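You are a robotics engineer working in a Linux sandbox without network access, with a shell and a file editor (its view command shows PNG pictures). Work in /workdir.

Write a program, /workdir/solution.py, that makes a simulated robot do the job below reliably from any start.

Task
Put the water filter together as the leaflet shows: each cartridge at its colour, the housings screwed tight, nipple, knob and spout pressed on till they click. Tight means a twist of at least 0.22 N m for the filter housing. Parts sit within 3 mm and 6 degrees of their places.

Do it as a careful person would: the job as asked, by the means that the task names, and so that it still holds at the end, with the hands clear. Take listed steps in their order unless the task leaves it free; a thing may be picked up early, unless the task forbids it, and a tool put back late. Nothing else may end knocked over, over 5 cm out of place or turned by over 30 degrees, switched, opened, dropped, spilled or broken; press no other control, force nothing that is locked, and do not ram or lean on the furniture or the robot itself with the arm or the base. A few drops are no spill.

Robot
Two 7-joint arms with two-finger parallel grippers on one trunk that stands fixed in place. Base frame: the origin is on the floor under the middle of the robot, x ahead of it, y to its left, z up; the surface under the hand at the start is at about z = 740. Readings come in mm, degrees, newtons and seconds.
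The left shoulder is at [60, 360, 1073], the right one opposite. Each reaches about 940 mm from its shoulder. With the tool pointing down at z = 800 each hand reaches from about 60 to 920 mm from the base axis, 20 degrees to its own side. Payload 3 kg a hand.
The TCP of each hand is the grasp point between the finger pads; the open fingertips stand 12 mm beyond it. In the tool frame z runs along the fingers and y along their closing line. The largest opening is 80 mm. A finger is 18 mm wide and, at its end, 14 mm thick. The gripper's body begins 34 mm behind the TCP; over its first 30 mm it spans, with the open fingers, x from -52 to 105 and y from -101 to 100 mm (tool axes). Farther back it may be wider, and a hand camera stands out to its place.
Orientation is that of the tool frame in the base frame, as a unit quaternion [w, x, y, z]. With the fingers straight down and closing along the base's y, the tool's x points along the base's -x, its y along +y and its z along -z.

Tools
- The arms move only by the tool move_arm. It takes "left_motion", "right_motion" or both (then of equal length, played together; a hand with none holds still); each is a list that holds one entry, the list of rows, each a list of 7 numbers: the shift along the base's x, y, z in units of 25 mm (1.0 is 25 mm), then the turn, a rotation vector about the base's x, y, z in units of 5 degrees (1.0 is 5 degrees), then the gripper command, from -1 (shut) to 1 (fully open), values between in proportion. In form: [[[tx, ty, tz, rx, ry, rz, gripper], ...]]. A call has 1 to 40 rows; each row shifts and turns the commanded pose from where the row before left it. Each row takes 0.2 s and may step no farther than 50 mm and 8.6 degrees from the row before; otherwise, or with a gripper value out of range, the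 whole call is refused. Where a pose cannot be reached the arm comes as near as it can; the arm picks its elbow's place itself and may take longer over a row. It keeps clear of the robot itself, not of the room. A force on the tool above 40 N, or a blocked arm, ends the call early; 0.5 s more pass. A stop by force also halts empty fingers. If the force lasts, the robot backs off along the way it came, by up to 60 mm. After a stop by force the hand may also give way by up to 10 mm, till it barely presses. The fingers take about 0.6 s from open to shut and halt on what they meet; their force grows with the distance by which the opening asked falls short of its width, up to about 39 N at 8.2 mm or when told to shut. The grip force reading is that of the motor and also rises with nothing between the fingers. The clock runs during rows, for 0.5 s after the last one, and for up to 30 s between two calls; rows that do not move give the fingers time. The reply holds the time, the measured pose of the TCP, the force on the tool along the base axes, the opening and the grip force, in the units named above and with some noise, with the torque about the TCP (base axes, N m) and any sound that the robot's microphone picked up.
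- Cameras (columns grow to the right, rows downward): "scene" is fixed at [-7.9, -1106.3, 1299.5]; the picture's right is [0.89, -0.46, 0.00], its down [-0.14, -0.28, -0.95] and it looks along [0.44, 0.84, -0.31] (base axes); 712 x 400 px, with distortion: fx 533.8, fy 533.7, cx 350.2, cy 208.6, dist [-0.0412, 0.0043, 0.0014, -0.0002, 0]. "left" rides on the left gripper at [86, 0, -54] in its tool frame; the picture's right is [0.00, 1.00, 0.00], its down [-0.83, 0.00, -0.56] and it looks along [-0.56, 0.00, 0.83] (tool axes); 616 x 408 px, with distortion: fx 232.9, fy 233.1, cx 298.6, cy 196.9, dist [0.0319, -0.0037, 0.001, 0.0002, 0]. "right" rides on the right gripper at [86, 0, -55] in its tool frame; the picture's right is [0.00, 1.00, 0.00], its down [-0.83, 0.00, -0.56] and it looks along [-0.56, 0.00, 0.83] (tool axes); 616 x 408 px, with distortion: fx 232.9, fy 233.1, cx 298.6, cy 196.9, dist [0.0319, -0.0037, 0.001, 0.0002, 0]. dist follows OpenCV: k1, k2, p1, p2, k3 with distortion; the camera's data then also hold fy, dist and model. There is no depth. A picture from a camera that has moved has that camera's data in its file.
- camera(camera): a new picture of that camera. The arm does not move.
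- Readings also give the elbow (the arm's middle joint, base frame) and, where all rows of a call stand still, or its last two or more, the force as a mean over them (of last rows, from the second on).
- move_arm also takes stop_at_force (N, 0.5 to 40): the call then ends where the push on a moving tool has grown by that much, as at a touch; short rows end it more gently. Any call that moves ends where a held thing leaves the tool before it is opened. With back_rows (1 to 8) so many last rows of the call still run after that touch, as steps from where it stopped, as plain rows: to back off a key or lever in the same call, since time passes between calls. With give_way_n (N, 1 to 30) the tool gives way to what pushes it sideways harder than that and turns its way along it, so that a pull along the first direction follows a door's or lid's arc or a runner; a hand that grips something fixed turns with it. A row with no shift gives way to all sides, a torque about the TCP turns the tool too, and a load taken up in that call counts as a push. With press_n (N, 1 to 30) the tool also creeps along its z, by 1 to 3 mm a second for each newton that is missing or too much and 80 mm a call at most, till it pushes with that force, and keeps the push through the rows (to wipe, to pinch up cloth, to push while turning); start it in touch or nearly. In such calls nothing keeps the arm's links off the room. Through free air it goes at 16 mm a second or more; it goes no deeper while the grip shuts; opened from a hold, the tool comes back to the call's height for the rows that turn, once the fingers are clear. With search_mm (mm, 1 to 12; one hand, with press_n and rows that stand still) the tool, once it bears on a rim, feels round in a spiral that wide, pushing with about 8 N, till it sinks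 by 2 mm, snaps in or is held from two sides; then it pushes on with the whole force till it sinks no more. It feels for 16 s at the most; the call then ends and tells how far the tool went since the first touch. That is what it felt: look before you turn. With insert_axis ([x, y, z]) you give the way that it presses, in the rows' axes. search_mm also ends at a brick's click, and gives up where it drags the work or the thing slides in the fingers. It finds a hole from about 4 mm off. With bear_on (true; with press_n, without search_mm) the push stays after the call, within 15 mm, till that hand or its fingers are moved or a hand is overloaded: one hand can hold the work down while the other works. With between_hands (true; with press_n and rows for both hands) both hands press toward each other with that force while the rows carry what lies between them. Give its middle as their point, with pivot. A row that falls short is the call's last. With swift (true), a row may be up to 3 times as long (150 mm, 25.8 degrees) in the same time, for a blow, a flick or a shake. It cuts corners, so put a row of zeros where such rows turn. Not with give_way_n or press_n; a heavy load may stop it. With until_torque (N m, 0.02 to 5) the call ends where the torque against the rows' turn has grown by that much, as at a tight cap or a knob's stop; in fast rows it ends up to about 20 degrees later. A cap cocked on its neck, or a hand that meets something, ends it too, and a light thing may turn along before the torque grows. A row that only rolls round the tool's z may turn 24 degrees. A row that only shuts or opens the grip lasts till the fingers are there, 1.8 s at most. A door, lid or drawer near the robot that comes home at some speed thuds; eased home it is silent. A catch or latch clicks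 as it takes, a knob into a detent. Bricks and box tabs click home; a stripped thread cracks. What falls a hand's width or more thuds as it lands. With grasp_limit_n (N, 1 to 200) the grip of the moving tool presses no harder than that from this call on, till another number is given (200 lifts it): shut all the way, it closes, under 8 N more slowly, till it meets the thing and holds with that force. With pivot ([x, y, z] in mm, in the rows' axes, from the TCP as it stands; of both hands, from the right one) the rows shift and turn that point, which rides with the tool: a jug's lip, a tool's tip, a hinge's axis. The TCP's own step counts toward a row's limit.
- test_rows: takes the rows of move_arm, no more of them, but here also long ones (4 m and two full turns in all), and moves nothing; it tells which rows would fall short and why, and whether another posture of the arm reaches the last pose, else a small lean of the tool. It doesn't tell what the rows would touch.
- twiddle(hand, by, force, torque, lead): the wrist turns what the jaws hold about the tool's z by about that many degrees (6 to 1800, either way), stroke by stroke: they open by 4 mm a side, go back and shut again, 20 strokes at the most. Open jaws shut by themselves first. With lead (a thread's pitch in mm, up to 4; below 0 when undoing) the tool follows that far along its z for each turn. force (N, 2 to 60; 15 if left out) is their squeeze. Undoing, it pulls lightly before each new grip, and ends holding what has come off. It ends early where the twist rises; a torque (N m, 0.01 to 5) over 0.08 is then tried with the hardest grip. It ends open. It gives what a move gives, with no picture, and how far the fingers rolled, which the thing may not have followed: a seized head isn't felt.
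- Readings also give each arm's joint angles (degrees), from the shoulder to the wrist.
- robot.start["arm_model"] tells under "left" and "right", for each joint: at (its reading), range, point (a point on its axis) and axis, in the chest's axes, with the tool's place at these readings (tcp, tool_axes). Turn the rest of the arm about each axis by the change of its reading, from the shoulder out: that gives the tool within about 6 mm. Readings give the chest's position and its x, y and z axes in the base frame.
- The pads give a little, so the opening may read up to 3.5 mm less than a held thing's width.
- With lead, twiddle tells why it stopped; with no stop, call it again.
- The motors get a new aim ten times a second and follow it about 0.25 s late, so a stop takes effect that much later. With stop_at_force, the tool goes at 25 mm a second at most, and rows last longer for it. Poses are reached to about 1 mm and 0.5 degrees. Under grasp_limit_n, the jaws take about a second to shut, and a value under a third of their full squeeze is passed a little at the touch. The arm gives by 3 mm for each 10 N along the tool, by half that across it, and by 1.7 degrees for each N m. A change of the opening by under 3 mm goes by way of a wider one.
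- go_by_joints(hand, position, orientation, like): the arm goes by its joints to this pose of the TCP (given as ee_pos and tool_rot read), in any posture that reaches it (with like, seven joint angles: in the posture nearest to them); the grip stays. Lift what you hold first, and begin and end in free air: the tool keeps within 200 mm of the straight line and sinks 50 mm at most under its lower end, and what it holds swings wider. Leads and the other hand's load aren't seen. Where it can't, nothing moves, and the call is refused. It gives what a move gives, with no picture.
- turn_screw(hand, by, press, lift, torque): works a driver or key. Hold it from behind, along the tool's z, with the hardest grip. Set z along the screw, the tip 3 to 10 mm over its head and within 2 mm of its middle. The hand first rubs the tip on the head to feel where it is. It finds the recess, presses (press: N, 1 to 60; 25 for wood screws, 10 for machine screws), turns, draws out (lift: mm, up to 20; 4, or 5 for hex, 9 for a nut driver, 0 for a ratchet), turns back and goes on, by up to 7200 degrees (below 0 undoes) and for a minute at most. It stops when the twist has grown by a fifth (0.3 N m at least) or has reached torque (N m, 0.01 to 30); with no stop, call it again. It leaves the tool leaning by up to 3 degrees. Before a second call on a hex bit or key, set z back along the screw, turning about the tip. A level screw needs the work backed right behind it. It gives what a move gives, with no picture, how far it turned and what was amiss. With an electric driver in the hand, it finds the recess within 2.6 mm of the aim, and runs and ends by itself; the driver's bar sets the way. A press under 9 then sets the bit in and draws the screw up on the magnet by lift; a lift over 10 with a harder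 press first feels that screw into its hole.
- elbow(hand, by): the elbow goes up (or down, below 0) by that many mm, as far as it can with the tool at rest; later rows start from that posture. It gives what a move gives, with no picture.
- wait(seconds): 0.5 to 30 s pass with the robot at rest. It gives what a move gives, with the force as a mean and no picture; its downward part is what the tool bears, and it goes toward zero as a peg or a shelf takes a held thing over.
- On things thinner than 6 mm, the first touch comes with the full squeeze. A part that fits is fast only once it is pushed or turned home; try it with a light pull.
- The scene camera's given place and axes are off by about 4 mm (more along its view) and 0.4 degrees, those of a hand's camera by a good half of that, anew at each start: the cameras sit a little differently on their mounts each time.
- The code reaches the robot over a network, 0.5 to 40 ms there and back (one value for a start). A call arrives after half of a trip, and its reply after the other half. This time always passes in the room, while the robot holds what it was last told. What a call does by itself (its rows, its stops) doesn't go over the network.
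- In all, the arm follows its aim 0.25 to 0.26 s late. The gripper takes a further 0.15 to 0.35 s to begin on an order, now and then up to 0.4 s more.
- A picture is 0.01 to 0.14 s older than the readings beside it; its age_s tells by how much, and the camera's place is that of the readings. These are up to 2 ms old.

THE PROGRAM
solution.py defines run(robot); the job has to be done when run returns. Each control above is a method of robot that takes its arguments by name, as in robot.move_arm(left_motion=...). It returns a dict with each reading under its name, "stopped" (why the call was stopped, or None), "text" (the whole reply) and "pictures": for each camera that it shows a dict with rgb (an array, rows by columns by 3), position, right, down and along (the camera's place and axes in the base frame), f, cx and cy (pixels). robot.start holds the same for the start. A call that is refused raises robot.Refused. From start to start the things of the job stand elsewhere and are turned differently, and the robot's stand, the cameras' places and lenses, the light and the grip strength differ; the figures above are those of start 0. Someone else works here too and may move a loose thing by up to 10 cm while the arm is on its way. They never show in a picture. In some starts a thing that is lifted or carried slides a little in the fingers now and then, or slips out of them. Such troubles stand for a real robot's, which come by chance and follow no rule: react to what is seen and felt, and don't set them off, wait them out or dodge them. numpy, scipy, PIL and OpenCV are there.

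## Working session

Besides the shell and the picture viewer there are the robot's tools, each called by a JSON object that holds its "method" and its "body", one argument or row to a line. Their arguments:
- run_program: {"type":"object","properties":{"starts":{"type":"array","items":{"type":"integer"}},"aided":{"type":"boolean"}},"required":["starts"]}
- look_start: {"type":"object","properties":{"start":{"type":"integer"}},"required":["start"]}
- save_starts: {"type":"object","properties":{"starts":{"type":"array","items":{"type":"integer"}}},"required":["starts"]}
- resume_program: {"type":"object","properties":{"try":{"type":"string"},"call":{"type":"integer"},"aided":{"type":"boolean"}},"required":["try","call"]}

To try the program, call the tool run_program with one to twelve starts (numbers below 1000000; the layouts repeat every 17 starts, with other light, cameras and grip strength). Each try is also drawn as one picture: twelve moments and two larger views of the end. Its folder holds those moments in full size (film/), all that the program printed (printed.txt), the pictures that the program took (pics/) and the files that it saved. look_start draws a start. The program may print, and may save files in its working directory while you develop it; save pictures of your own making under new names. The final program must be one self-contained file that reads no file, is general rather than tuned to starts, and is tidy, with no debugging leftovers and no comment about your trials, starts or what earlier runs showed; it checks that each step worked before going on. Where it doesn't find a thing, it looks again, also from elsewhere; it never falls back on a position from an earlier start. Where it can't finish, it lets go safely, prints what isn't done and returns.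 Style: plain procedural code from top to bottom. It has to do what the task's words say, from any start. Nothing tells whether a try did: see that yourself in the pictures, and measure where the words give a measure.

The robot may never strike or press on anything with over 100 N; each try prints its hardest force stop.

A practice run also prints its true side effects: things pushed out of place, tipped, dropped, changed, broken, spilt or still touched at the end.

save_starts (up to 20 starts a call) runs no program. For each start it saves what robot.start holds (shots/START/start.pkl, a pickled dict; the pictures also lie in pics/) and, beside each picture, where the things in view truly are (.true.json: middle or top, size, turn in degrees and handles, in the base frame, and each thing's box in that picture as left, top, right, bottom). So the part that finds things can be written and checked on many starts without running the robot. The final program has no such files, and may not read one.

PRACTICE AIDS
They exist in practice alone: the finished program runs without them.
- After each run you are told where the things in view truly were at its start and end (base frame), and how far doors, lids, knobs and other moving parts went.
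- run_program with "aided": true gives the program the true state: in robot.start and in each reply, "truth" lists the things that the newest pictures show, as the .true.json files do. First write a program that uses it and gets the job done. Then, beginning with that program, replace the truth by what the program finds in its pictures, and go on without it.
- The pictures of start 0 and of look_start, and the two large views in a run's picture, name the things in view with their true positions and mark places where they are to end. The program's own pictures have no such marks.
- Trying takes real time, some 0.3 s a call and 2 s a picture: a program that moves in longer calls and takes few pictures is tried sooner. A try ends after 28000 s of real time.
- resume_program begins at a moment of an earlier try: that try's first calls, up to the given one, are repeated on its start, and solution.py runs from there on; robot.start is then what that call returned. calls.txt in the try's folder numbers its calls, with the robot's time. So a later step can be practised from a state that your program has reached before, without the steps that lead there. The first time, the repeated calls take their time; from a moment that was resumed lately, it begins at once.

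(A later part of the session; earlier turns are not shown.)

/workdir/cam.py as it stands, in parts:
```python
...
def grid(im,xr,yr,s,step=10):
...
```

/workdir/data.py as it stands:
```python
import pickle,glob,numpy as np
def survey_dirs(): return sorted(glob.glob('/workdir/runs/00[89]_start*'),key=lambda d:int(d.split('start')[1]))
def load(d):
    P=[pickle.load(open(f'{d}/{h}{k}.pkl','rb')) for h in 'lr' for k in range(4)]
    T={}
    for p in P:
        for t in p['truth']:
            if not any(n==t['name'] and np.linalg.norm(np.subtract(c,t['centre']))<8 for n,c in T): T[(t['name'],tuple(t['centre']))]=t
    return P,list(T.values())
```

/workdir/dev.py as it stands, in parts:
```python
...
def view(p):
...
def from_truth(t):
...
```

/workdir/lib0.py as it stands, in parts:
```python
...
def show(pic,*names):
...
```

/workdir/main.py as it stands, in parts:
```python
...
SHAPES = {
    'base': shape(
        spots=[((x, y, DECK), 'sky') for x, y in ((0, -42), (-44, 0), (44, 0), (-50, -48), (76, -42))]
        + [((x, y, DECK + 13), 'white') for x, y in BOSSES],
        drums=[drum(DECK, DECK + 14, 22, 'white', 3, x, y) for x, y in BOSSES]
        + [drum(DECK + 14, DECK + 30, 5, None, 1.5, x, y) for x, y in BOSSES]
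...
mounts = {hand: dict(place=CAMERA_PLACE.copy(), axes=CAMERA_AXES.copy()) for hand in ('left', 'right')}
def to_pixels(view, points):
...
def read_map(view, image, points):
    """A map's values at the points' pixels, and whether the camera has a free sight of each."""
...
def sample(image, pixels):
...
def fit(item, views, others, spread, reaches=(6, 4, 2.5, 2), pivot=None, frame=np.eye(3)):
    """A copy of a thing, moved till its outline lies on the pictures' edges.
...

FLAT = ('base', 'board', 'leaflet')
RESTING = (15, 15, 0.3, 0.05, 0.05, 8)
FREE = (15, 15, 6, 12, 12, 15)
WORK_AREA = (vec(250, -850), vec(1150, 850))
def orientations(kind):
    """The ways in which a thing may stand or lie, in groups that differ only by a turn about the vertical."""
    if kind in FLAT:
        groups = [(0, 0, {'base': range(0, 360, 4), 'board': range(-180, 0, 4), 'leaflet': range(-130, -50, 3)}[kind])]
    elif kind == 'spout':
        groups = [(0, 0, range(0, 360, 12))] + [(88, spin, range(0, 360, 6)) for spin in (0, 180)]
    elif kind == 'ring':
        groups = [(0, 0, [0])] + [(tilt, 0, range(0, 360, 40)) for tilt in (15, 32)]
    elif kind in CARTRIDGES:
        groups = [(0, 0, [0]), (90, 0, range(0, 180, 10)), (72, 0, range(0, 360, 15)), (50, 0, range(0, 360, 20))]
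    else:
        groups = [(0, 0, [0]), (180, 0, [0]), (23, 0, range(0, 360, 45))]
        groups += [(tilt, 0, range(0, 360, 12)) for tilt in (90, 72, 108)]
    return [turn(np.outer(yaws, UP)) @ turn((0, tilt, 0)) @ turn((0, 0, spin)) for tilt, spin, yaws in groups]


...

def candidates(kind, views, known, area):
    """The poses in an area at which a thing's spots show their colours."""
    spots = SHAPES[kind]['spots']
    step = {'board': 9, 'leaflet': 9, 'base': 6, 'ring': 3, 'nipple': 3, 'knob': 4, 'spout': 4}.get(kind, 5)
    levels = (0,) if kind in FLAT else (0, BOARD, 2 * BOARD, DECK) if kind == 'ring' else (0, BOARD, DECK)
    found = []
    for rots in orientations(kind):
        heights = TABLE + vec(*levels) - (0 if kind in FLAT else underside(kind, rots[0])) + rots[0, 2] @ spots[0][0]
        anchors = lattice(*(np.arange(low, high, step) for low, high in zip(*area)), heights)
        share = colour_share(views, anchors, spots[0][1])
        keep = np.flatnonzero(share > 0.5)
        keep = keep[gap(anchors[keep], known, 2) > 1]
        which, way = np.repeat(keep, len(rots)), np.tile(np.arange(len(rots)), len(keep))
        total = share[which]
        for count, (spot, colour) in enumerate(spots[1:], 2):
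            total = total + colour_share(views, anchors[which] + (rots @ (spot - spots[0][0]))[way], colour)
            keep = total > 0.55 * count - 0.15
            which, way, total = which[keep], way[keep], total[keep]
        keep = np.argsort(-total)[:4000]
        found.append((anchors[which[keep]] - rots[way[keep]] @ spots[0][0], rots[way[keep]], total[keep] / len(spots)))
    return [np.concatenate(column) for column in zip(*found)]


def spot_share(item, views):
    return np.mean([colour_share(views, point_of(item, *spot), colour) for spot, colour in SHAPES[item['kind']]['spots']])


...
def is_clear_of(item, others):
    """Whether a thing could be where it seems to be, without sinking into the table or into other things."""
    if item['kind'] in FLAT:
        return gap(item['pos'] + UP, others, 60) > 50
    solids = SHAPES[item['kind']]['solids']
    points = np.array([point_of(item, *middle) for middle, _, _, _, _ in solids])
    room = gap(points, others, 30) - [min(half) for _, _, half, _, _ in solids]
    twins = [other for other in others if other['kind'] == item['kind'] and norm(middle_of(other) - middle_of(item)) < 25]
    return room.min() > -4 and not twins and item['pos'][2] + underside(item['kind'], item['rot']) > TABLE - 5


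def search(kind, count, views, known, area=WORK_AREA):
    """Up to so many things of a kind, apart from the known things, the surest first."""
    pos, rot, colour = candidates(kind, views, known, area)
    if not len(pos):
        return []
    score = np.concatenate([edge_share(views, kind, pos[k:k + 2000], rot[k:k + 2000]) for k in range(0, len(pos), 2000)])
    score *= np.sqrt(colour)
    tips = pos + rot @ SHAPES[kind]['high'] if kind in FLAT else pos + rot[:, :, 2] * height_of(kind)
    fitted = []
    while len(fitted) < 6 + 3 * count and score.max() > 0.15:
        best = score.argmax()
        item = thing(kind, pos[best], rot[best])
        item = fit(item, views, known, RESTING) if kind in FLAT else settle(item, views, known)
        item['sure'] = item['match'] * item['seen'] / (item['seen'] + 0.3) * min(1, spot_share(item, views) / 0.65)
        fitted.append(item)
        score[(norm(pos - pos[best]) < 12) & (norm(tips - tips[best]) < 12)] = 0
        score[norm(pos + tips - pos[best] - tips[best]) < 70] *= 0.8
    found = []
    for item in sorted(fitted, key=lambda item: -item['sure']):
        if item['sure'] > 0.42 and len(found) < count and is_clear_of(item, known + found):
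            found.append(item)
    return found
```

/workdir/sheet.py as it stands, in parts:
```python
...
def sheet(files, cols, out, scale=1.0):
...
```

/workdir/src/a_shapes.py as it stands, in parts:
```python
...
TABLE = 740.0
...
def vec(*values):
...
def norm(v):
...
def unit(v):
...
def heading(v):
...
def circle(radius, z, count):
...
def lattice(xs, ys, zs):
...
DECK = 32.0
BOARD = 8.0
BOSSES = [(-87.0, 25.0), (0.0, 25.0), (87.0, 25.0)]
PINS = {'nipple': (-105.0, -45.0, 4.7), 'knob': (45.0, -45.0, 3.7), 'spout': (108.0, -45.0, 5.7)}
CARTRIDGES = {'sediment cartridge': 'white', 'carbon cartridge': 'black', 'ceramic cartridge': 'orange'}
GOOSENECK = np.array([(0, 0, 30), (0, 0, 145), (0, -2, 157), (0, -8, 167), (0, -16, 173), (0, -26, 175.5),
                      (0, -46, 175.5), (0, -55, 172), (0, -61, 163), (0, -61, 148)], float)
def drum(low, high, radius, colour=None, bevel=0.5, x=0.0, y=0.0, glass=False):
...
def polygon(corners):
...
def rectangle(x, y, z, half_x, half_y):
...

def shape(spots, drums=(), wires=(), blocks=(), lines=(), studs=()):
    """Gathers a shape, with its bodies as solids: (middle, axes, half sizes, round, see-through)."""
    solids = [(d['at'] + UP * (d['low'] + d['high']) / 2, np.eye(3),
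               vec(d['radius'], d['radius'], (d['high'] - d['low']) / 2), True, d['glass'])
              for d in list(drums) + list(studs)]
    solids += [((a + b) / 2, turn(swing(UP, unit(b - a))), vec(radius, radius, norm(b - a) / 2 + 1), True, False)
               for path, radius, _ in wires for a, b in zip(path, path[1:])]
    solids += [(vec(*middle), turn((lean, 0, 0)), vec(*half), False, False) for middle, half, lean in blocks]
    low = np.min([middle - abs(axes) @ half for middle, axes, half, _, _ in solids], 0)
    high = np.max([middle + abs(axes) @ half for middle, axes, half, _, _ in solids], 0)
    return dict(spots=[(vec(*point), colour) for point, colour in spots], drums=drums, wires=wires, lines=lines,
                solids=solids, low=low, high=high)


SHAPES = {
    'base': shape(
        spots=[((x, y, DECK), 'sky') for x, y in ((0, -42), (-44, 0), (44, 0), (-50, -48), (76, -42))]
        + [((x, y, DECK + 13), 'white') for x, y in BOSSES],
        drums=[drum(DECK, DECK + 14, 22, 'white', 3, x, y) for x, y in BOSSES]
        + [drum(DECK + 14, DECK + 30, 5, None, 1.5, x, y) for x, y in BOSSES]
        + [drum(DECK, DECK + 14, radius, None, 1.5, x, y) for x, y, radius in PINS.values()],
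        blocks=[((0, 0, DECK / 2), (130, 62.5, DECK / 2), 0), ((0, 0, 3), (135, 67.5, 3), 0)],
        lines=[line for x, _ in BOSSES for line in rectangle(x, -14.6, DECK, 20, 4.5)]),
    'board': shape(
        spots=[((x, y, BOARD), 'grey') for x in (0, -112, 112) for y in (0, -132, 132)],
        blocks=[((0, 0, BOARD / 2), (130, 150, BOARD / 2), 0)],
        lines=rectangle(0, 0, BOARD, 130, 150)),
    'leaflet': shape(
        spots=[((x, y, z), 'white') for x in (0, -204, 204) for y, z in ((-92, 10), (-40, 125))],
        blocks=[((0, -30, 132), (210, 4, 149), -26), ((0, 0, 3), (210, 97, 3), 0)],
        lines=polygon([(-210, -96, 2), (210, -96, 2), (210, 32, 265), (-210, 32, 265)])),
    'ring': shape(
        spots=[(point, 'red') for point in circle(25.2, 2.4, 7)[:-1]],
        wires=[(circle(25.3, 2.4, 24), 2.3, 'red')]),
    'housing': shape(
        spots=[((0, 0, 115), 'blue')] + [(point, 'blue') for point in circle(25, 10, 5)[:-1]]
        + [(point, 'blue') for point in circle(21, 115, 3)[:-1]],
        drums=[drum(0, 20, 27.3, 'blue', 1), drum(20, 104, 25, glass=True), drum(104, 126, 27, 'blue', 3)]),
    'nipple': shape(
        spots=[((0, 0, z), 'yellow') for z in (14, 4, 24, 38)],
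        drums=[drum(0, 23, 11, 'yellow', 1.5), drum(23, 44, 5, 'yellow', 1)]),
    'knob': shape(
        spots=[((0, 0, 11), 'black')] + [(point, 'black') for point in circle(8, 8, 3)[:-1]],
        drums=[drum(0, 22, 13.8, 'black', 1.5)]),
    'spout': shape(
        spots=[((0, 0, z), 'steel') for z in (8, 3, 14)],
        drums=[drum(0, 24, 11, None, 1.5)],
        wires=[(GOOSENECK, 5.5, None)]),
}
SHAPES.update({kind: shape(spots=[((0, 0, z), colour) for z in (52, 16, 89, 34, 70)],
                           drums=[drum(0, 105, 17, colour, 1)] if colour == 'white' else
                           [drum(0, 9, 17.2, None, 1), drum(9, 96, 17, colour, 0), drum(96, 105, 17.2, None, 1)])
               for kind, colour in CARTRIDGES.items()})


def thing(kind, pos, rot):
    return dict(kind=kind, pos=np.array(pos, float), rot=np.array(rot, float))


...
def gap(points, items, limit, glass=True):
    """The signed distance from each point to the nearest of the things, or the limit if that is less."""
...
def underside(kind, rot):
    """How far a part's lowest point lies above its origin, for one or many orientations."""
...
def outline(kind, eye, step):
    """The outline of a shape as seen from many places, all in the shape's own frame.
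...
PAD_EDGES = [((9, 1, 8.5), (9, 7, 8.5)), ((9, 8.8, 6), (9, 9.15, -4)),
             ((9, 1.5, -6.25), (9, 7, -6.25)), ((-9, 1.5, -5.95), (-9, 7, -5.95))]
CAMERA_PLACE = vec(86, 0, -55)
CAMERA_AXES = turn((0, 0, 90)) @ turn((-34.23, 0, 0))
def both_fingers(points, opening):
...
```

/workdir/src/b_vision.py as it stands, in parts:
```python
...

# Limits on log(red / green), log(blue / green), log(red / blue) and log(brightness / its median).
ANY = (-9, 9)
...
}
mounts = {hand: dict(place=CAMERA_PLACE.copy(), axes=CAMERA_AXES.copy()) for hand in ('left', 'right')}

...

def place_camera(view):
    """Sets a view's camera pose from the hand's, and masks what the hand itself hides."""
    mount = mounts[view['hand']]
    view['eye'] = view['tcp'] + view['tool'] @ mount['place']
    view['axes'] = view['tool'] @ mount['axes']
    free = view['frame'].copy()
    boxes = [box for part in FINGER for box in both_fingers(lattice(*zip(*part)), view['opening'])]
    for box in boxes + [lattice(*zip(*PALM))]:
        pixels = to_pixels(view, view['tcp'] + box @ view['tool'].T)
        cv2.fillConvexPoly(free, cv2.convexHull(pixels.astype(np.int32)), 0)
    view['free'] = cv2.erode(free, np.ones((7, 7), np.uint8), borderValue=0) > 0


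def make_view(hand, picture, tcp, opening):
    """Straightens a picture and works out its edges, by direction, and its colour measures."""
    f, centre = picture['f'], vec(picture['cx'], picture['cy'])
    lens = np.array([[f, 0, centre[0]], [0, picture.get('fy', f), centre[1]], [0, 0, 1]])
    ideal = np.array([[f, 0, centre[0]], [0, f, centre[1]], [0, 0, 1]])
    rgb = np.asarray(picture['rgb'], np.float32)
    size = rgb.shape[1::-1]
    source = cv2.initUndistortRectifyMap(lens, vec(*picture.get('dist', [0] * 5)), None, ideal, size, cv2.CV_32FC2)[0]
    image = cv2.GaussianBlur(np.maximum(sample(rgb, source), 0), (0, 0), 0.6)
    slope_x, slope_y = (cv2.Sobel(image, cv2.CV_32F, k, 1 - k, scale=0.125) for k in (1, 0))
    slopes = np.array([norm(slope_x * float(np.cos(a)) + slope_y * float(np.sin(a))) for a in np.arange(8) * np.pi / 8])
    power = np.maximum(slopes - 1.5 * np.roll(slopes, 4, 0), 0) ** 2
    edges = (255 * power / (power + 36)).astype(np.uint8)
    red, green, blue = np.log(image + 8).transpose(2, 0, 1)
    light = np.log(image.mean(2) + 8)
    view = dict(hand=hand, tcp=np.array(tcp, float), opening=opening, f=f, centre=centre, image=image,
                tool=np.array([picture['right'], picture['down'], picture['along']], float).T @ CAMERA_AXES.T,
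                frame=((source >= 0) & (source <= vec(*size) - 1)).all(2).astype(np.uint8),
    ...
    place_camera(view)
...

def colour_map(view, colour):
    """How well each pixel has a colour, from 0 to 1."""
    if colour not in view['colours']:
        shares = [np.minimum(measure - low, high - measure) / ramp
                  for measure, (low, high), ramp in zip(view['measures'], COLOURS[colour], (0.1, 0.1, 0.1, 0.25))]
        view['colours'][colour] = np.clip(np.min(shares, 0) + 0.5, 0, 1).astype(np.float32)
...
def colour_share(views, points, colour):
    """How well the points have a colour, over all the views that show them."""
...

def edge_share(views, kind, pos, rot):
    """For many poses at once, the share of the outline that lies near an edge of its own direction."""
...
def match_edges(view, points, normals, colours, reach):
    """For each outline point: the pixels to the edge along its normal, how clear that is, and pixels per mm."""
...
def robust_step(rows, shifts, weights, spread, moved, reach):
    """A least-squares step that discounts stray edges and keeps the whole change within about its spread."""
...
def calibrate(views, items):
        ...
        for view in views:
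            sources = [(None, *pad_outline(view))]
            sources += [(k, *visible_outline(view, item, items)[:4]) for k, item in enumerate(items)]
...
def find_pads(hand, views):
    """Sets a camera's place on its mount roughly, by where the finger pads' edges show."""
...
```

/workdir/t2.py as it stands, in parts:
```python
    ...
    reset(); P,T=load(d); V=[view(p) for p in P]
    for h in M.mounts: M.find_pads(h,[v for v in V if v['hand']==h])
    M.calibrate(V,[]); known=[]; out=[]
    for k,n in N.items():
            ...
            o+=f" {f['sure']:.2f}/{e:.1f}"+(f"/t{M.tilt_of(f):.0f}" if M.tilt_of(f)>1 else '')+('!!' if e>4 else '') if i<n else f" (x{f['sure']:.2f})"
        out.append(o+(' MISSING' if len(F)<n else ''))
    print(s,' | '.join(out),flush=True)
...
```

View /workdir/v/c.png

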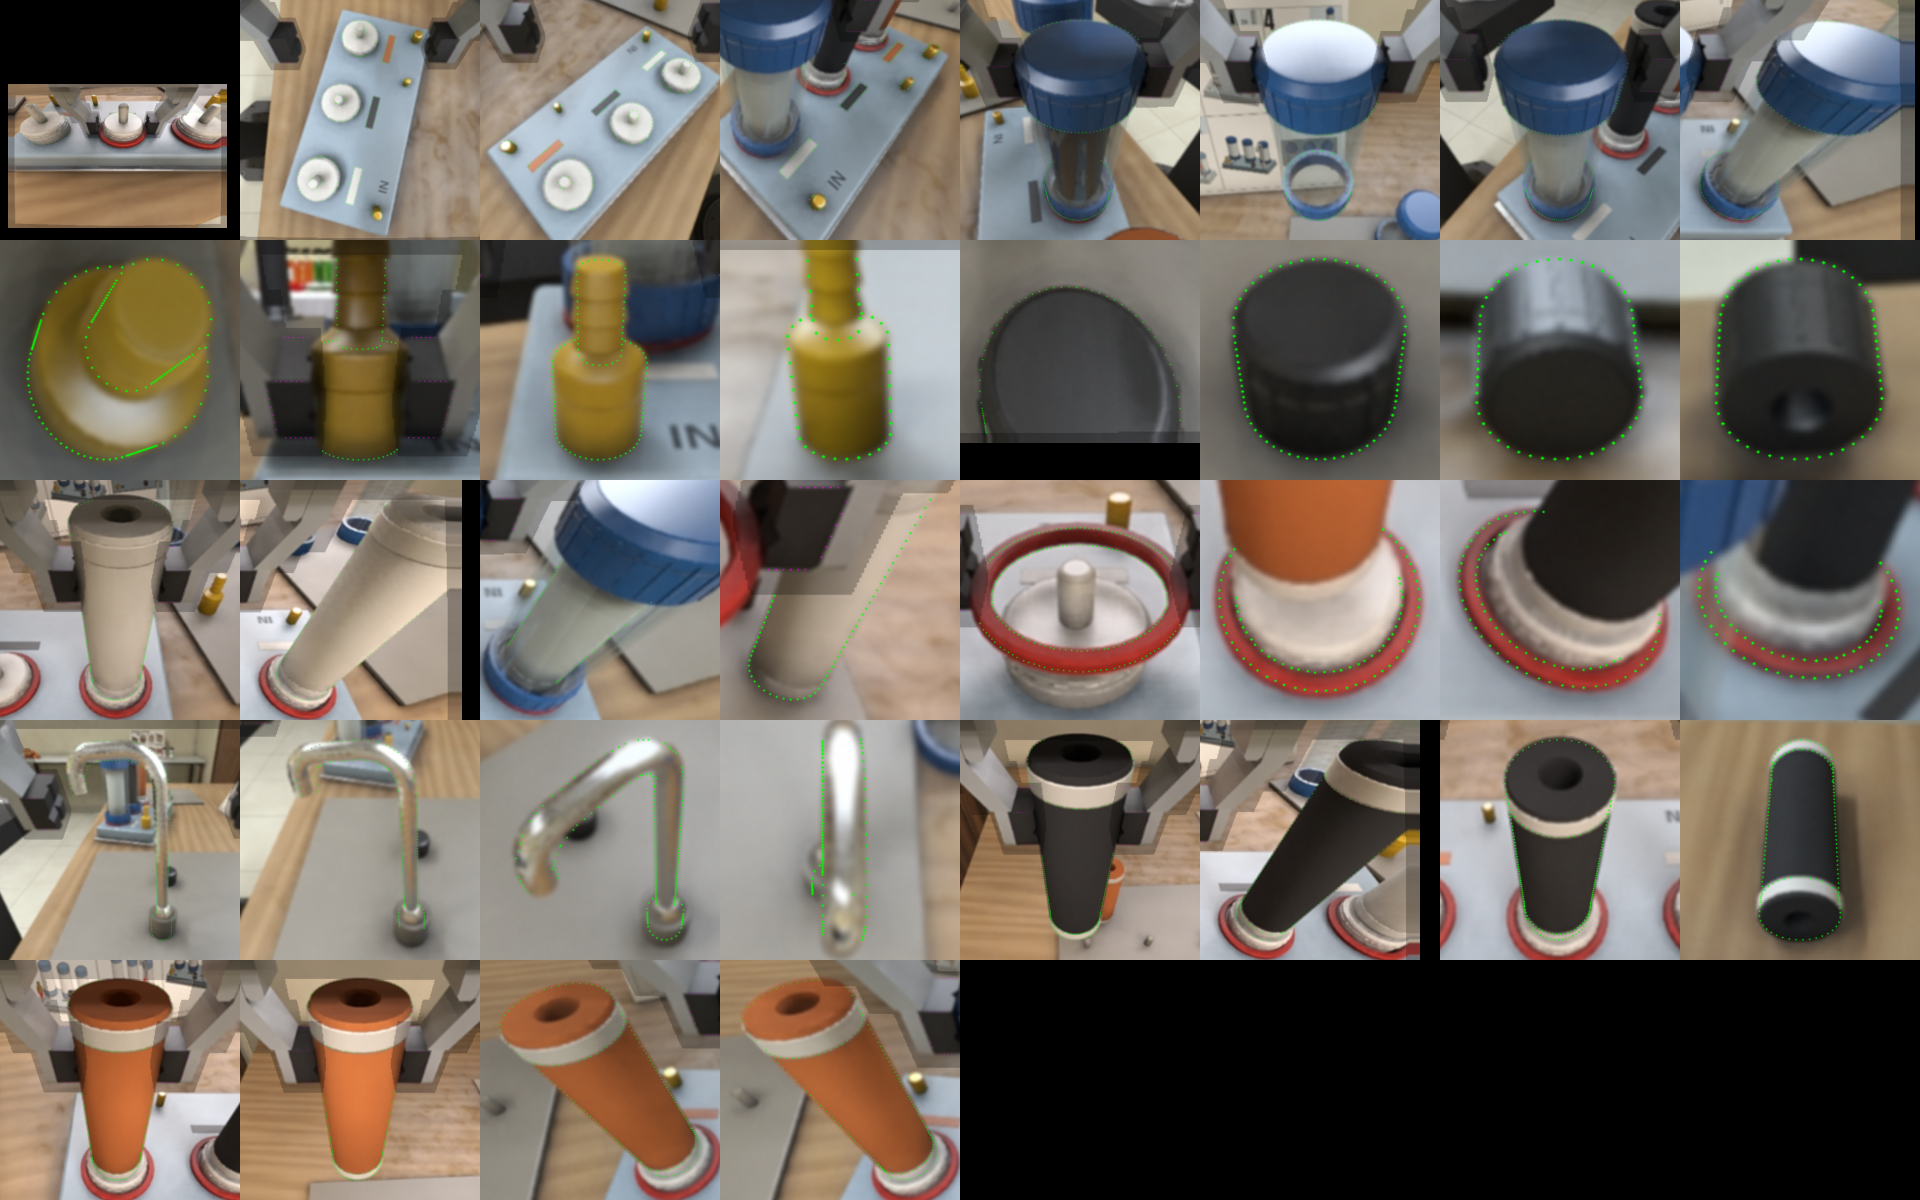

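```bash
cd /workdir && cat > t5.py <<'E'
from dev import *
from cam import plane,grid
acc={}
for d in survey_dirs():
    s=int(d.split('start')[1]); known,m=pickle.load(open(f'v/known{s}.pkl','rb')); M.mounts.update(m)
    P,T=load(d); V=[view(p) for p in P]
    for t in T:
        it=from_truth(t)
        if 'board' in t['name']:
            for z in ((15,25) if t['centre'][1]>0 else (30,)):
                xs=np.arange(-140,140,.5); ys=np.arange(100,-160,-.5); X=np.stack(np.broadcast_arrays(xs[None],ys[:,None],z),-1)@it['rot'].T+it['pos']
                for v in V:
                    f=M.read_map(v,v['free'],X)[1][...,None]; a=acc.setdefault(z,[0,0]); a[0]=a[0]+M.sample(v['image'],M.to_pixels(v,X))*f; a[1]=a[1]+f
            for u in T:
                if ('ring' in u['name'] or 'spout' in u['name']) and abs(u['centre'][1]-t['centre'][1])<130 and s<4: print(u['name'],(from_truth(u)['pos']-it['pos'])@it['rot'])
        if 'leaf' in t['name'] and s<8:
            r=[]
            for y in range(-30,40,4):
                M.SHAPES['leaflet']['lines']=M.polygon([(-210,-96,2),(210,-96,2),(210,y,265),(-210,y,265)]); M.SHAPES['leaflet']['solids']=[]
                r.append((round(M.fit(it,V,[],(2,2,.3,.05,.05,.5),(3,2))['match'],2),y))
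            print(max(r))
sheet([grid(np.clip((a[0]/np.maximum(a[1],1)-60)*2,0,255).astype(np.uint8)[...,::-1].copy(),(-140,140),(-160,100),2) for a in acc.values()],3,'v/c.png')
E
python t5.py; python -c "
import pickle,cv2,sys
sys.path.insert(0,'/workdir')
from sheet import sheet
import glob
print(sorted(glob.glob('/workdir/runs/004_start0/*')),sorted(glob.glob('/workdir/runs/004_start0/pics/*png')))
"
```

```text
sealing ring [-87.66 -84.51  16.  ]
sealing ring [ -0.36 -84.34  16.  ]
sealing ring [ 87.92 -84.01  16.  ]
swivel spout [ 80.2  -37.26   7.  ]
(0.79, 34)
sealing ring [-87.98 -83.98  16.  ]
sealing ring [  0.03 -85.05  16.  ]
sealing ring [ 88.08 -85.13  16.  ]
swivel spout [ 80. -37.   7.]
(0.87, 18)
swivel spout [ 81.14 -36.59   7.  ]
(0.86, 38)
sealing ring [-87.02 -85.01  16.  ]
sealing ring [  0.03 -85.05  16.  ]
sealing ring [ 88.08 -85.13  16.  ]
(0.78, 38)
(0.82, 38)
(0.86, 38)
(0.82, 38)
['/workdir/runs/004_start0/calls.txt', '/workdir/runs/004_start0/film', '/workdir/runs/004_start0/film.png', '/workdir/runs/004_start0/out.txt', '/workdir/runs/004_start0/pics', '/workdir/runs/004_start0/printed.txt', '/workdir/runs/004_start0/solution.py'] ['/workdir/runs/004_start0/pics/000_left.png', '/workdir/runs/004_start0/pics/000_right.png', '/workdir/runs/004_start0/pics/000_scene.png']
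```

View /workdir/v/c.png

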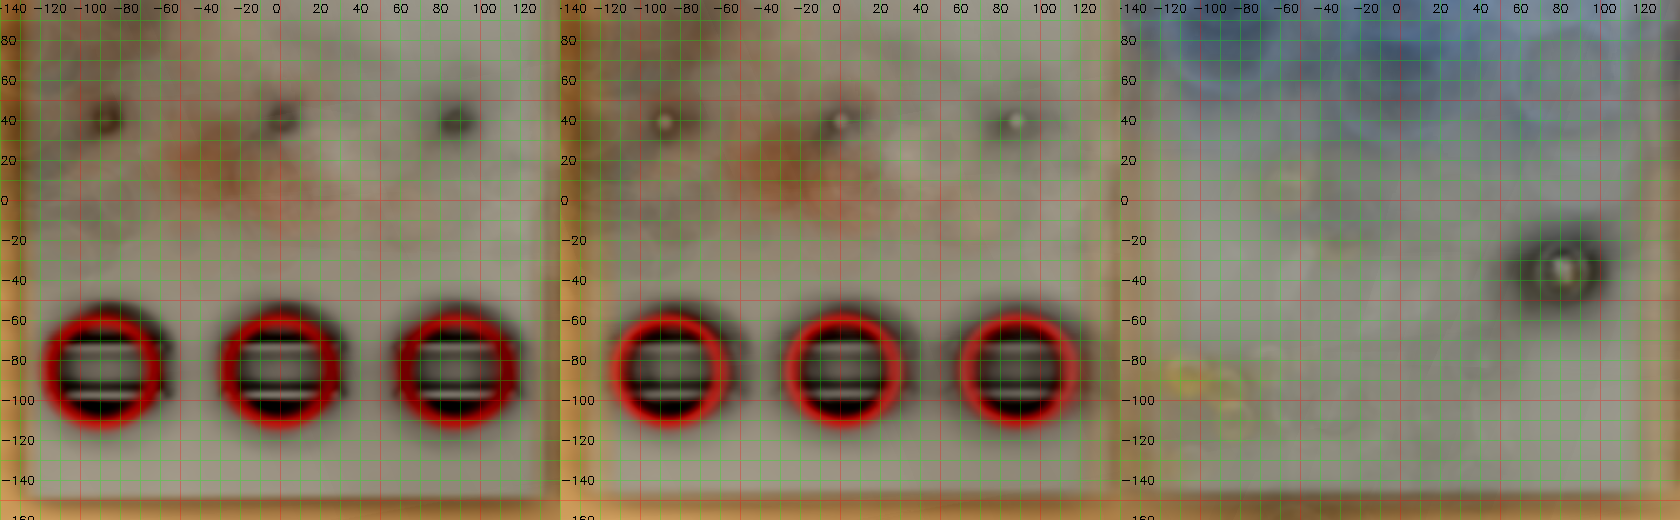

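```bash
cd /workdir && cat > ed.py <<'E'
import glob
def sub(old,new,count=1):
    hits=[f for f in sorted(glob.glob('/workdir/src/*.py')) if old in open(f).read()]
    assert len(hits)==1,(hits,old[:80])
    s=open(hits[0]).read(); assert count==0 or s.count(old)==count,(s.count(old),old[:80])
    open(hits[0],'w').write(s.replace(old,new))
def func(name,new):
    import re
    for f in sorted(glob.glob('/workdir/src/*.py')):
        s=open(f).read(); m=re.search(r'^def '+name+r'\(.*?(?=^\S|\Z)',s[:],re.S|re.M) if ('def '+name+'(') in s else None
        if m:
            a=m.start(); n=re.search(r'\n\n\n(?=\S)|\n*\Z',s[a:]); b=a+n.end()
            open(f,'w').write(s[:a]+(new.strip('\n')+'\n\n\n' if new.strip() else '')+s[b:]); return
    raise Exception(name)
E
python - <<'E'
from ed import *
s=open('src/a_shapes.py').read()
a=s.index("SHAPES = {"); b=s.index("def thing(")
s=s[:a]+'''SHAPES = {
    'base': shape(
        spots=[((x, y, DECK), 'sky') for x, y in ((0, -42), (-44, -8), (44, -8), (-50, -48), (76, -42))],
        drums=[drum(DECK - 1, DECK + 14, 22.4, 'white', 4, x, y) for x, y in BOSSES]
        + [drum(DECK + 13, DECK + 30, 5, None, 2.2, x, y) for x, y in BOSSES]
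        + [drum(DECK - 0.5, DECK + 14, radius, None, 1.5, x, y) for x, y, radius in PINS.values()],
        blocks=[((0, 0, DECK / 2), (130, 62.5, DECK / 2), 0), ((0, 0, 3), (135, 67.5, 3), 0)],
        lines=[line for x, _ in BOSSES for line in rectangle(x, -14.6, DECK + 0.5, 20, 4.5)]),
    'board': shape(
        spots=[((x, y, BOARD), 'grey') for x in (0, -112, 112) for y in (-20, -132, 132)],
        blocks=[((0, 0, BOARD / 2), (130, 150, BOARD / 2), 0)],
        lines=rectangle(0, 0, BOARD, 130, 150)),
    'racks': shape(
        drums=[drum(BOARD, 26, 4.5, None, 1, x, 40) for x in (-88, 0, 88)],
        blocks=[((x, y, 13), (33, 3, 5), 0) for x in (-88, 0, 88) for y in (-97, -73)]),
    'socket': shape(drums=[drum(BOARD, 35, 14.5, None, 1.5, 80, -36)]),
    'leaflet': shape(
        spots=[((x, y, z), 'white') for x in (0, -204, 204) for y, z in ((-90, 10), (-10, 125))],
        blocks=[((0, -4, 131), (210, 4, 161), -34.5), ((0, 0, 3), (210, 97, 3), 0)],
        lines=polygon([(-210, -96, 2), (210, -96, 2), (210, 86, 265), (-210, 86, 265)])),
    'ring': shape(
        spots=[(point, 'red') for point in circle(25.3, 2.5, 7)[:-1]],
        wires=[(circle(25.4, 2.5, 24), 2.6, 'red')]),
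    'housing': shape(
        spots=[((0, 0, 110), 'blue')] + [(point, 'blue') for point in circle(23, 112, 3)[:-1]]
        + [(point, 'blue') for point in circle(25.5, 10, 5)[:-1]],
        drums=[drum(0, 21, 28.2, 'blue', 2.5), drum(21, 104, 25, glass=True), drum(103.5, 126, 27, 'blue', 4)]),
    'nipple': shape(
        spots=[((0, 0, z), 'yellow') for z in (14, 4, 24, 38)],
        drums=[drum(0, 23, 10.8, 'yellow', 1.2), drum(24.5, 44.3, 5.4, 'yellow', 1.2)]),
    'knob': shape(
        spots=[((0, 0, 8), 'black')] + [(point, 'black') for point in circle(8, 8, 3)[:-1]],
        drums=[drum(0, 22, 14.2, 'black', 2.3)]),
    'spout': shape(
        spots=[(point, 'shiny') for point in GOOSENECK[[1, 0, 4, 6, 9]]] + [((0, 0, 90), 'shiny')],
        drums=[drum(0, 28, 11, None, 1.5)],
        wires=[(GOOSENECK, 5.5, None)]),
}
for name, tint in CARTRIDGES.items():
    banded = [drum(0, 9, 17.4, None, 1), drum(9, 96, 17.4, tint, 0), drum(96, 105, 17.4, None, 1)]
    SHAPES[name] = shape(spots=[((0, 0, z), tint) for z in (88, 52, 17, 70, 34)],
                         drums=[drum(0, 105, 17.4, tint, 1)] if tint == 'white' else banded)


'''+s[b:]
open('src/a_shapes.py','w').write(s)
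sub("def shape(spots, drums=(), wires=(), blocks=(), lines=(), studs=()):","def shape(spots=(), drums=(), wires=(), blocks=(), lines=()):")
sub("""True, d['glass'])
              for d in list(drums) + list(studs)]""","True, d['glass']) for d in drums]")
sub("""    low = np.min([middle - abs(axes) @ half for middle, axes, half, _, _ in solids], 0)
    high = np.max([middle + abs(axes) @ half for middle, axes, half, _, _ in solids], 0)
""","""    bounds = [middle + sign * (norm(axes[:, :2]) * half[0] + abs(axes[:, 2]) * half[2] if is_round else abs(axes) @ half)
              for middle, axes, half, is_round, _ in solids for sign in (-1, 1)]
""")
sub("low=low, high=high)\n\n\nSHAPES","low=np.min(bounds, 0), high=np.max(bounds, 0))\n\n\nSHAPES")
sub("-45.0, 4.7), 'knob': (45.0, -45.0, 3.7), 'spout': (108.0, -45.0, 5.7)","-45.0, 4.8), 'knob': (45.0, -45.0, 3.8), 'spout': (108.0, -45.0, 5.8)")
sub("[(0, 0, 30), (0, 0, 145)","[(0, 0, 34), (0, 0, 145)")
s=open('src/b_vision.py').read()
a=s.index("# Limits on"); b=s.index("mounts = ")
s=s[:a]+'''# Colours as limits on a pixel's measures, which are logarithms: of red / green, of blue / green,
# of red / blue, of the brightness over its median, and of the contrast close by.
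SOFTNESS = dict(red=0.1, blue=0.1, warm=0.12, light=0.3, contrast=0.1)
COLOURS = {
    'red': dict(red=(0.3, 9), blue=(-0.27, 9)),
    'orange': dict(red=(0.32, 9), blue=(-9, -0.28)),
    'yellow': dict(red=(0.0, 0.35), blue=(-9, -0.42)),
    'blue': dict(warm=(-9, -0.24)),
    'sky': dict(warm=(-0.42, -0.04), light=(-0.3, 9)),
    'white': dict(warm=(-0.12, 0.28), light=(-0.1, 9)),
    'black': dict(warm=(-0.25, 0.3), light=(-9, -0.36)),
    'grey': dict(warm=(-0.15, 0.23), light=(-0.5, 0.36)),
    'shiny': dict(warm=(-0.2, 0.55), contrast=(0.14, 9)),
}
'''+s[b:]
s=s.replace("mounts = {hand: dict(place=CAMERA_PLACE.copy(), axes=CAMERA_AXES.copy()) for hand in ('left', 'right')}","mounts = {'left': CAMERA_PLACE, 'right': CAMERA_PLACE}")
s=s.replace("""    mount = mounts[view['hand']]
    view['eye'] = view['tcp'] + view['tool'] @ mount['place']
    view['axes'] = view['tool'] @ mount['axes']
""","""    view['eye'] = view['tcp'] + view['tool'] @ mounts[view['hand']]
""").replace("Sets a view's camera pose from the hand's,","Sets the place of a view's camera from the hand's pose,")
a=s.index("    view = dict(hand=hand"); b=s.index("    place_camera(view)\n    return view")
s=s[:a]+'''    measures = dict(red=red - green, blue=blue - green, warm=red - blue, light=light - np.median(light[:size[1] * 5 // 8]),
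                    contrast=cv2.morphologyEx(light, cv2.MORPH_GRADIENT, np.ones((11, 11), np.uint8)))
    axes = np.array([picture['right'], picture['down'], picture['along']], float).T
    view = dict(hand=hand, tcp=np.array(tcp, float), tool=axes @ CAMERA_AXES.T, opening=opening,
                axes=axes, f=f, centre=centre, image=image, measures=measures, colours={},
                frame=((source >= 0) & (source <= vec(*size) - 1)).all(2).astype(np.uint8),
                edges=np.array([cv2.blur(cv2.dilate(e, np.ones((3, 3), np.uint8)), (3, 3)) for e in edges]))
'''+s[b:]
open('src/b_vision.py','w').write(s)
sub("""        shares = [np.minimum(measure - low, high - measure) / ramp
                  for measure, (low, high), ramp in zip(view['measures'], COLOURS[colour], (0.1, 0.1, 0.1, 0.25))]""","""        shares = [np.minimum(view['measures'][key] - low, high - view['measures'][key]) / SOFTNESS[key]
                  for key, (low, high) in COLOURS[colour].items()]""")
func('edge_share','''
def edge_share(views, kind, pos, rots, way):
    """For many poses (pos, rots[way]), the share of the outline that lies near an edge of its own direction."""
    step = norm(SHAPES[kind]['high'] - SHAPES[kind]['low']) ** 0.5 * 1.25
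    _, first, alike = np.unique(np.round(pos / 50) @ (1e3, 1e5, 1e7) + way, return_index=True, return_inverse=True)
    rot = rots[way[first]]
    total, count = np.zeros(len(pos)), np.zeros(len(pos))
    for view in views:
        points, normals, weights, _ = outline(kind, np.einsum('hi,hij->hj', view['eye'] - pos[first], rot), step)
        into_view = rot.transpose(0, 2, 1) @ view['axes']
        points, weights = points @ into_view, weights / weights.sum(1, keepdims=True)
        direction = np.round(heading(normals @ into_view) / 22.5).astype(int) % 8
        origin = (pos - view['eye']) @ view['axes']
        near = np.flatnonzero((abs(to_pixels(view, pos) - view['centre']) < view['centre'] + 70).all(1))
        origin, like = origin[near], alike[near]
        rows, columns = view['free'].shape
        for k in range(points.shape[1]):
            x, y, z = (origin + points[like, k]).T
            u = np.clip(view['f'] * x / z + view['centre'][0] + 0.5, 0, columns - 1).astype(int)
            v = np.clip(view['f'] * y / z + view['centre'][1] + 0.5, 0, rows - 1).astype(int)
            weight = weights[like, k] * view['free'][v, u]
            total[near] += weight * view['edges'][direction[like, k], v, u] / 255
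            count[near] += weight
    return total / (count + 0.5)
''')
func('find_pads','')
func('pad_outline','')
func('calibrate','''
def calibrate(hand, views):
    """Finds where a camera sits on its mount, by where the edges of the dark finger pads show."""
    pads = []
    shifts = lattice(*[np.arange(-9, 9.1, 0.75)] * 3)
    score = -0.1 * norm(shifts)
    for view in views:
        ends = view['tcp'] + np.concatenate(both_fingers(PAD_EDGES, view['opening'])) @ view['tool'].T
        points = np.linspace(ends[:, 0], ends[:, 1], 6)
        normals = unit(np.cross(ends[:, 1] - ends[:, 0], points - view['eye'])).reshape(-1, 3)
        pads.append((view, points.reshape(-1, 3), normals))
        offsets = shifts @ view['tool'].T
        for point, direction in zip(points.reshape(-1, 3), heading(normals @ view['axes'])):
            score += read_map(view, view['edges'][round(direction / 22.5) % 8], point - offsets)[0] / 255
        for point in np.concatenate(both_fingers(lattice([9], [3, 5, 7], [-4, 0, 3, 6]), view['opening'])):
            score += read_map(view, colour_map(view, 'black'), view['tcp'] + view['tool'] @ point - offsets)[0]
    step = shifts[score.argmax()]
    for reach in (3, 2, 2):
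        mounts[hand] = mounts[hand] + step
        found = []
        for view, points, normals in pads:
            place_camera(view)
            shift, clear, scale = match_edges(view, points, normals, [], reach)
            found.append((-normals @ view['tool'] * scale[:, None], shift, clear))
        step = robust_step(*(np.concatenate(column) for column in zip(*found)), vec(4, 4, 4), np.zeros(3), reach)
''')
func('candidates','''
def candidates(kind, views, known, area):
    """The poses in an area at which a thing's spots show their colours, each with a rough score."""
    spots = SHAPES[kind]['spots']
    step = {'board': 8, 'leaflet': 9, 'base': 5, 'housing': 5, 'ring': 3, 'nipple': 3}.get(kind, 4)
    levels = (0,) if kind in FLAT else (0, BOARD, 2 * BOARD, DECK) if kind == 'ring' else (0, BOARD, DECK)
    found = [(np.zeros((1, 3)), np.zeros((1, 3, 3)), np.zeros(1))]
    for rots in orientations(kind):
        heights = TABLE + vec(*levels) - (0 if kind in FLAT else underside(kind, rots[0])) + rots[0, 2] @ spots[0][0]
        anchors = lattice(*(np.arange(low, high, step) for low, high in zip(*area)), heights)
        share = colour_share(views, anchors, spots[0][1])
        keep = np.flatnonzero(share > 0.45)
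        keep = keep[gap(anchors[keep], [other for other in known if other['kind'] not in FIXTURES], 2) > 1]
        which, way = np.repeat(keep, len(rots)), np.tile(np.arange(len(rots)), len(keep))
        total = share[which]
        for count, (spot, colour) in enumerate(spots[1:], 2):
            total = total + colour_share(views, anchors[which] + (rots @ (spot - spots[0][0]))[way], colour)
            keep = total > (0.35 if len(rots) == 1 else 0.5) * count
            which, way, total = which[keep], way[keep], total[keep]
        if len(which):
            pos = anchors[which] - (rots @ spots[0][0])[way]
            score = edge_share(views, kind, pos, rots, way) * np.sqrt(total / len(spots))
            keep = np.argsort(-score)[:3000]
            found.append((pos[keep], rots[way[keep]], score[keep]))
    return [np.concatenate(column) for column in zip(*found)]
''')
sub("""    pos, rot, colour = candidates(kind, views, known, area)
    if not len(pos):
        return []
    score = np.concatenate([edge_share(views, kind, pos[k:k + 2000], rot[k:k + 2000]) for k in range(0, len(pos), 2000)])
    score *= np.sqrt(colour)
""","""    pos, rot, score = candidates(kind, views, known, area)
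""")
sub("FLAT = ('base', 'board', 'leaflet')\n","FLAT = ('base', 'board', 'leaflet')\nFIXTURES = ('racks', 'socket')\n")
sub("room = gap(points, others, 30) -","room = gap(points, [other for other in others if other['kind'] not in FIXTURES], 30)\n    room -=")
sub("""    else:
        groups = [(0, 0, [0]), (180, 0, [0]), (23, 0, range(0, 360, 45))]
        groups += [(tilt, 0, range(0, 360, 12)) for tilt in (90, 72, 108)]""","""    elif kind == 'knob':
        groups = [(0, 0, [0]), (23, 0, range(0, 360, 45)), (90, 0, range(0, 180, 20))]
    else:
        groups = [(0, 0, [0]), (180, 0, [0])] + [(tilt, 0, range(0, 360, 12)) for tilt in (90, 72, 108)]""")
E
sed -i "s/    for h in M.mounts: M.mounts\[h\]=dict.*/    for h in M.mounts: M.mounts[h]=M.CAMERA_PLACE/; /pad_outline/d" dev.py
python - <<'E'
s=open('/workdir/t2.py').read()
s=s.replace("M.find_pads(h","M.calibrate(h").replace("M.calibrate(V,[]); ","")
s=s.replace("        out.append(","""        if k=='board':
            for b in F[:n]:
                c=[M.fit(M.thing(x,b['pos'],b['rot']),V,known,(1,1,.1,.01,.01,.3),(2,2)) for x in M.FIXTURES]; known.append(max(c,key=lambda i:i['match'])); o+=' [%d %.2f %.2f]'%(np.sign(b['pos'][1]),c[0]['match'],c[1]['match'])
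        out.append(""")
open('/workdir/t2.py','w').write(s)
E
export OMP_NUM_THREADS=1; python t2.py 1,2,3,4,5,6,7,8 & sleep 1; python t2.py 9,10,11,12,13,14,15,16; wait
```

```text
1 base 3s 0.74/0.8 | leafl 1s 0.72/1.8 | board 5s 0.65/1.0 0.62/0.2 [1 0.47 0.11] [-1 0.11 0.57] | ring 1s 0.81/3.2 0.81/2.8 0.80/2.7 | housi 2s 0.65/1.5 0.65/3.0/t90 0.62/0.9 | ceram 1s 0.75/0.9 | carbo 2s 0.77/1.3/t90 | sedim 36s 0.69/0.7 | nippl 1s 0.70/0.9 | spout 52s 0.66/1.2 | knob 1s 0.74/0.7/t90
9 base 2s 0.72/2.1 | leafl 1s 0.59/1.6 | board 3s 0.62/1.0 0.60/1.8 [1 0.43 0.05] [-1 0.01 0.40] | ring 1s 0.73/2.8 0.72/3.9 0.71/3.5 | housi 1s 0.70/3.4 0.59/1.3 0.55/1.6 | ceram 1s 0.60/0.8 | carbo 2s 0.73/0.7/t90 | sedim 29s MISSING | nippl 1s 0.66/1.6 | spout 71s 0.51/4.2/t2!! | knob 1s 0.83/1.6
2 base 3s 0.77/1.1 | leafl 1s 0.67/3.4 | board 4s 0.65/1.9 0.62/1.3 [1 0.59 0.06] [-1 0.10 0.64] | ring 1s 0.77/2.7 0.77/2.5 0.75/1.9 | housi 2s 0.73/0.9 0.71/1.1 0.71/1.1 | ceram 1s 0.72/2.0 | carbo 2s 0.75/2.5/t90 | sedim 31s 0.81/0.9/t90 (x0.46) | nippl 1s 0.69/0.9 | spout 69s 0.68/1.0 | knob 1s 0.84/0.7
10 base 4s 0.72/1.3 | leafl 1s 0.66/2.4 | board 5s 0.57/1.7 0.54/0.2 [-1 0.01 0.58] [1 0.44 0.07] | ring 1s 0.79/3.1 0.78/3.7 0.75/3.2 | housi 2s 0.76/0.8 0.74/0.7 0.73/0.5 | ceram 1s 0.64/1.5 | carbo 2s 0.74/1.5 | sedim 39s 0.68/0.6 (x0.43) | nippl 1s 0.73/0.2 | spout 56s 0.69/1.1/t1 | knob 1s 0.89/1.9
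3 base 2s 0.75/0.9 | leafl 1s 0.67/2.0 | board 2s 0.66/1.2 0.62/1.3 [1 0.36 0.05] [-1 0.08 0.35] | ring 1s 0.74/2.8 0.73/3.5 0.72/3.9 | housi 1s 0.67/2.5/t90 0.63/0.7 0.62/0.7 | ceram 1s 0.63/0.3 | carbo 1s 0.79/0.9 | sedim 27s 0.66/0.9 | nippl 1s 0.60/0.8 | spout 64s MISSING | knob 1s 0.55/0.4 (x0.43)
11 base 3s 0.76/1.5 | leafl 1s 0.63/3.6 | board 2s 0.66/2.1 0.62/0.5 [1 0.62 0.14] [-1 0.08 0.55] | ring 1s 0.79/3.1 0.79/3.1 0.78/2.8 | housi 1s 0.67/1.5 0.66/1.3 0.63/3.2 | ceram 1s 0.73/1.8 | carbo 2s 0.80/1.9 | sedim 27s 0.69/0.9 (x0.52) | nippl 1s 0.64/0.6 | spout 63s 0.68/0.4 | knob 1s 0.80/0.5/t20
12 base 3s 0.66/2.3 | leafl 1s 0.61/0.5 | board 4s 0.53/1.8 0.49/0.7 [1 0.38 0.11] [-1 0.04 0.39] | ring 1s 0.74/3.2 0.72/3.4 0.69/2.5 | housi 2s 0.55/0.9 0.52/1.6 0.47/1.3 | ceram 1s 0.60/1.2 | carbo 1s 0.69/0.8 | sedim 32s 0.73/1.5/t70 | nippl 1s 0.52/1.5 | spout 65s 0.52/3.3/t2 | knob 1s 0.73/1.3/t19
4 base 3s 0.62/1.4 | leafl 1s 0.56/3.4 | board 4s 0.63/0.4 0.63/1.5 (x0.44) [1 0.41 0.05] [-1 0.01 0.49] | ring 1s 0.77/2.3 0.77/2.9 0.75/2.8 | housi 2s 0.64/1.7/t90 0.63/1.5 0.60/1.7/t90 | ceram 1s 0.65/0.9 | carbo 1s 0.63/7.8!! | sedim 33s 0.66/0.7 (x0.43) | nippl 1s 0.57/2.0 | spout 80s 0.55/2.3/t2 | knob 1s 0.72/1.4/t13 (x0.46)
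5 base 2s 0.67/0.9 | leafl 0s 0.62/0.6 | board 1s 0.45/0.8 [-1 0.01 0.40] MISSING | ring 1s 0.76/4.5!! 0.75/2.5/t5 0.75/1.5 | housi 1s 0.59/2.1/t90 0.51/3.1 0.49/3.5 | ceram 4s 0.73/1.9 | carbo 1s 0.79/2.2 | sedim 18s 0.61/0.9 | nippl 2s 0.64/1.1 | spout 66s MISSING | knob 1s 0.81/1.0
13 base 3s 0.77/1.1 | leafl 1s 0.65/2.4 | board 3s 0.65/1.6 0.59/2.1 [1 0.59 0.08] [-1 0.01 0.51] | ring 1s 0.76/3.3 0.76/3.5 0.75/2.9 | housi 2s 0.75/0.7 0.71/0.8 0.67/1.5/t90 | ceram 2s 0.68/1.4 | carbo 1s 0.76/1.1 | sedim 32s 0.72/1.6 (x0.46) | nippl 1s 0.70/1.7 | spout 65s 0.68/1.8/t1 | knob 1s 0.83/2.1/t23 (x0.51)
Still running in the background as job /tmp/bash_jobs.1000/ce6721d06f40 (pid 2344).
```

```bash
cd /workdir && kill -- -$(cat /tmp/bash_jobs.1000/ce6721d06f40/pid); python -c "
import cv2,numpy as np
a=cv2.imread('v/d9.png');b=cv2.imread('v/d5.png');c=cv2.imread('v/d4.png')
cv2.imwrite('v/c.png',np.vstack([np.hstack([a[:408,616:1232],a[408:,616:1232],c[:408,:616]]),b]))"
```

```text
(no output)
```

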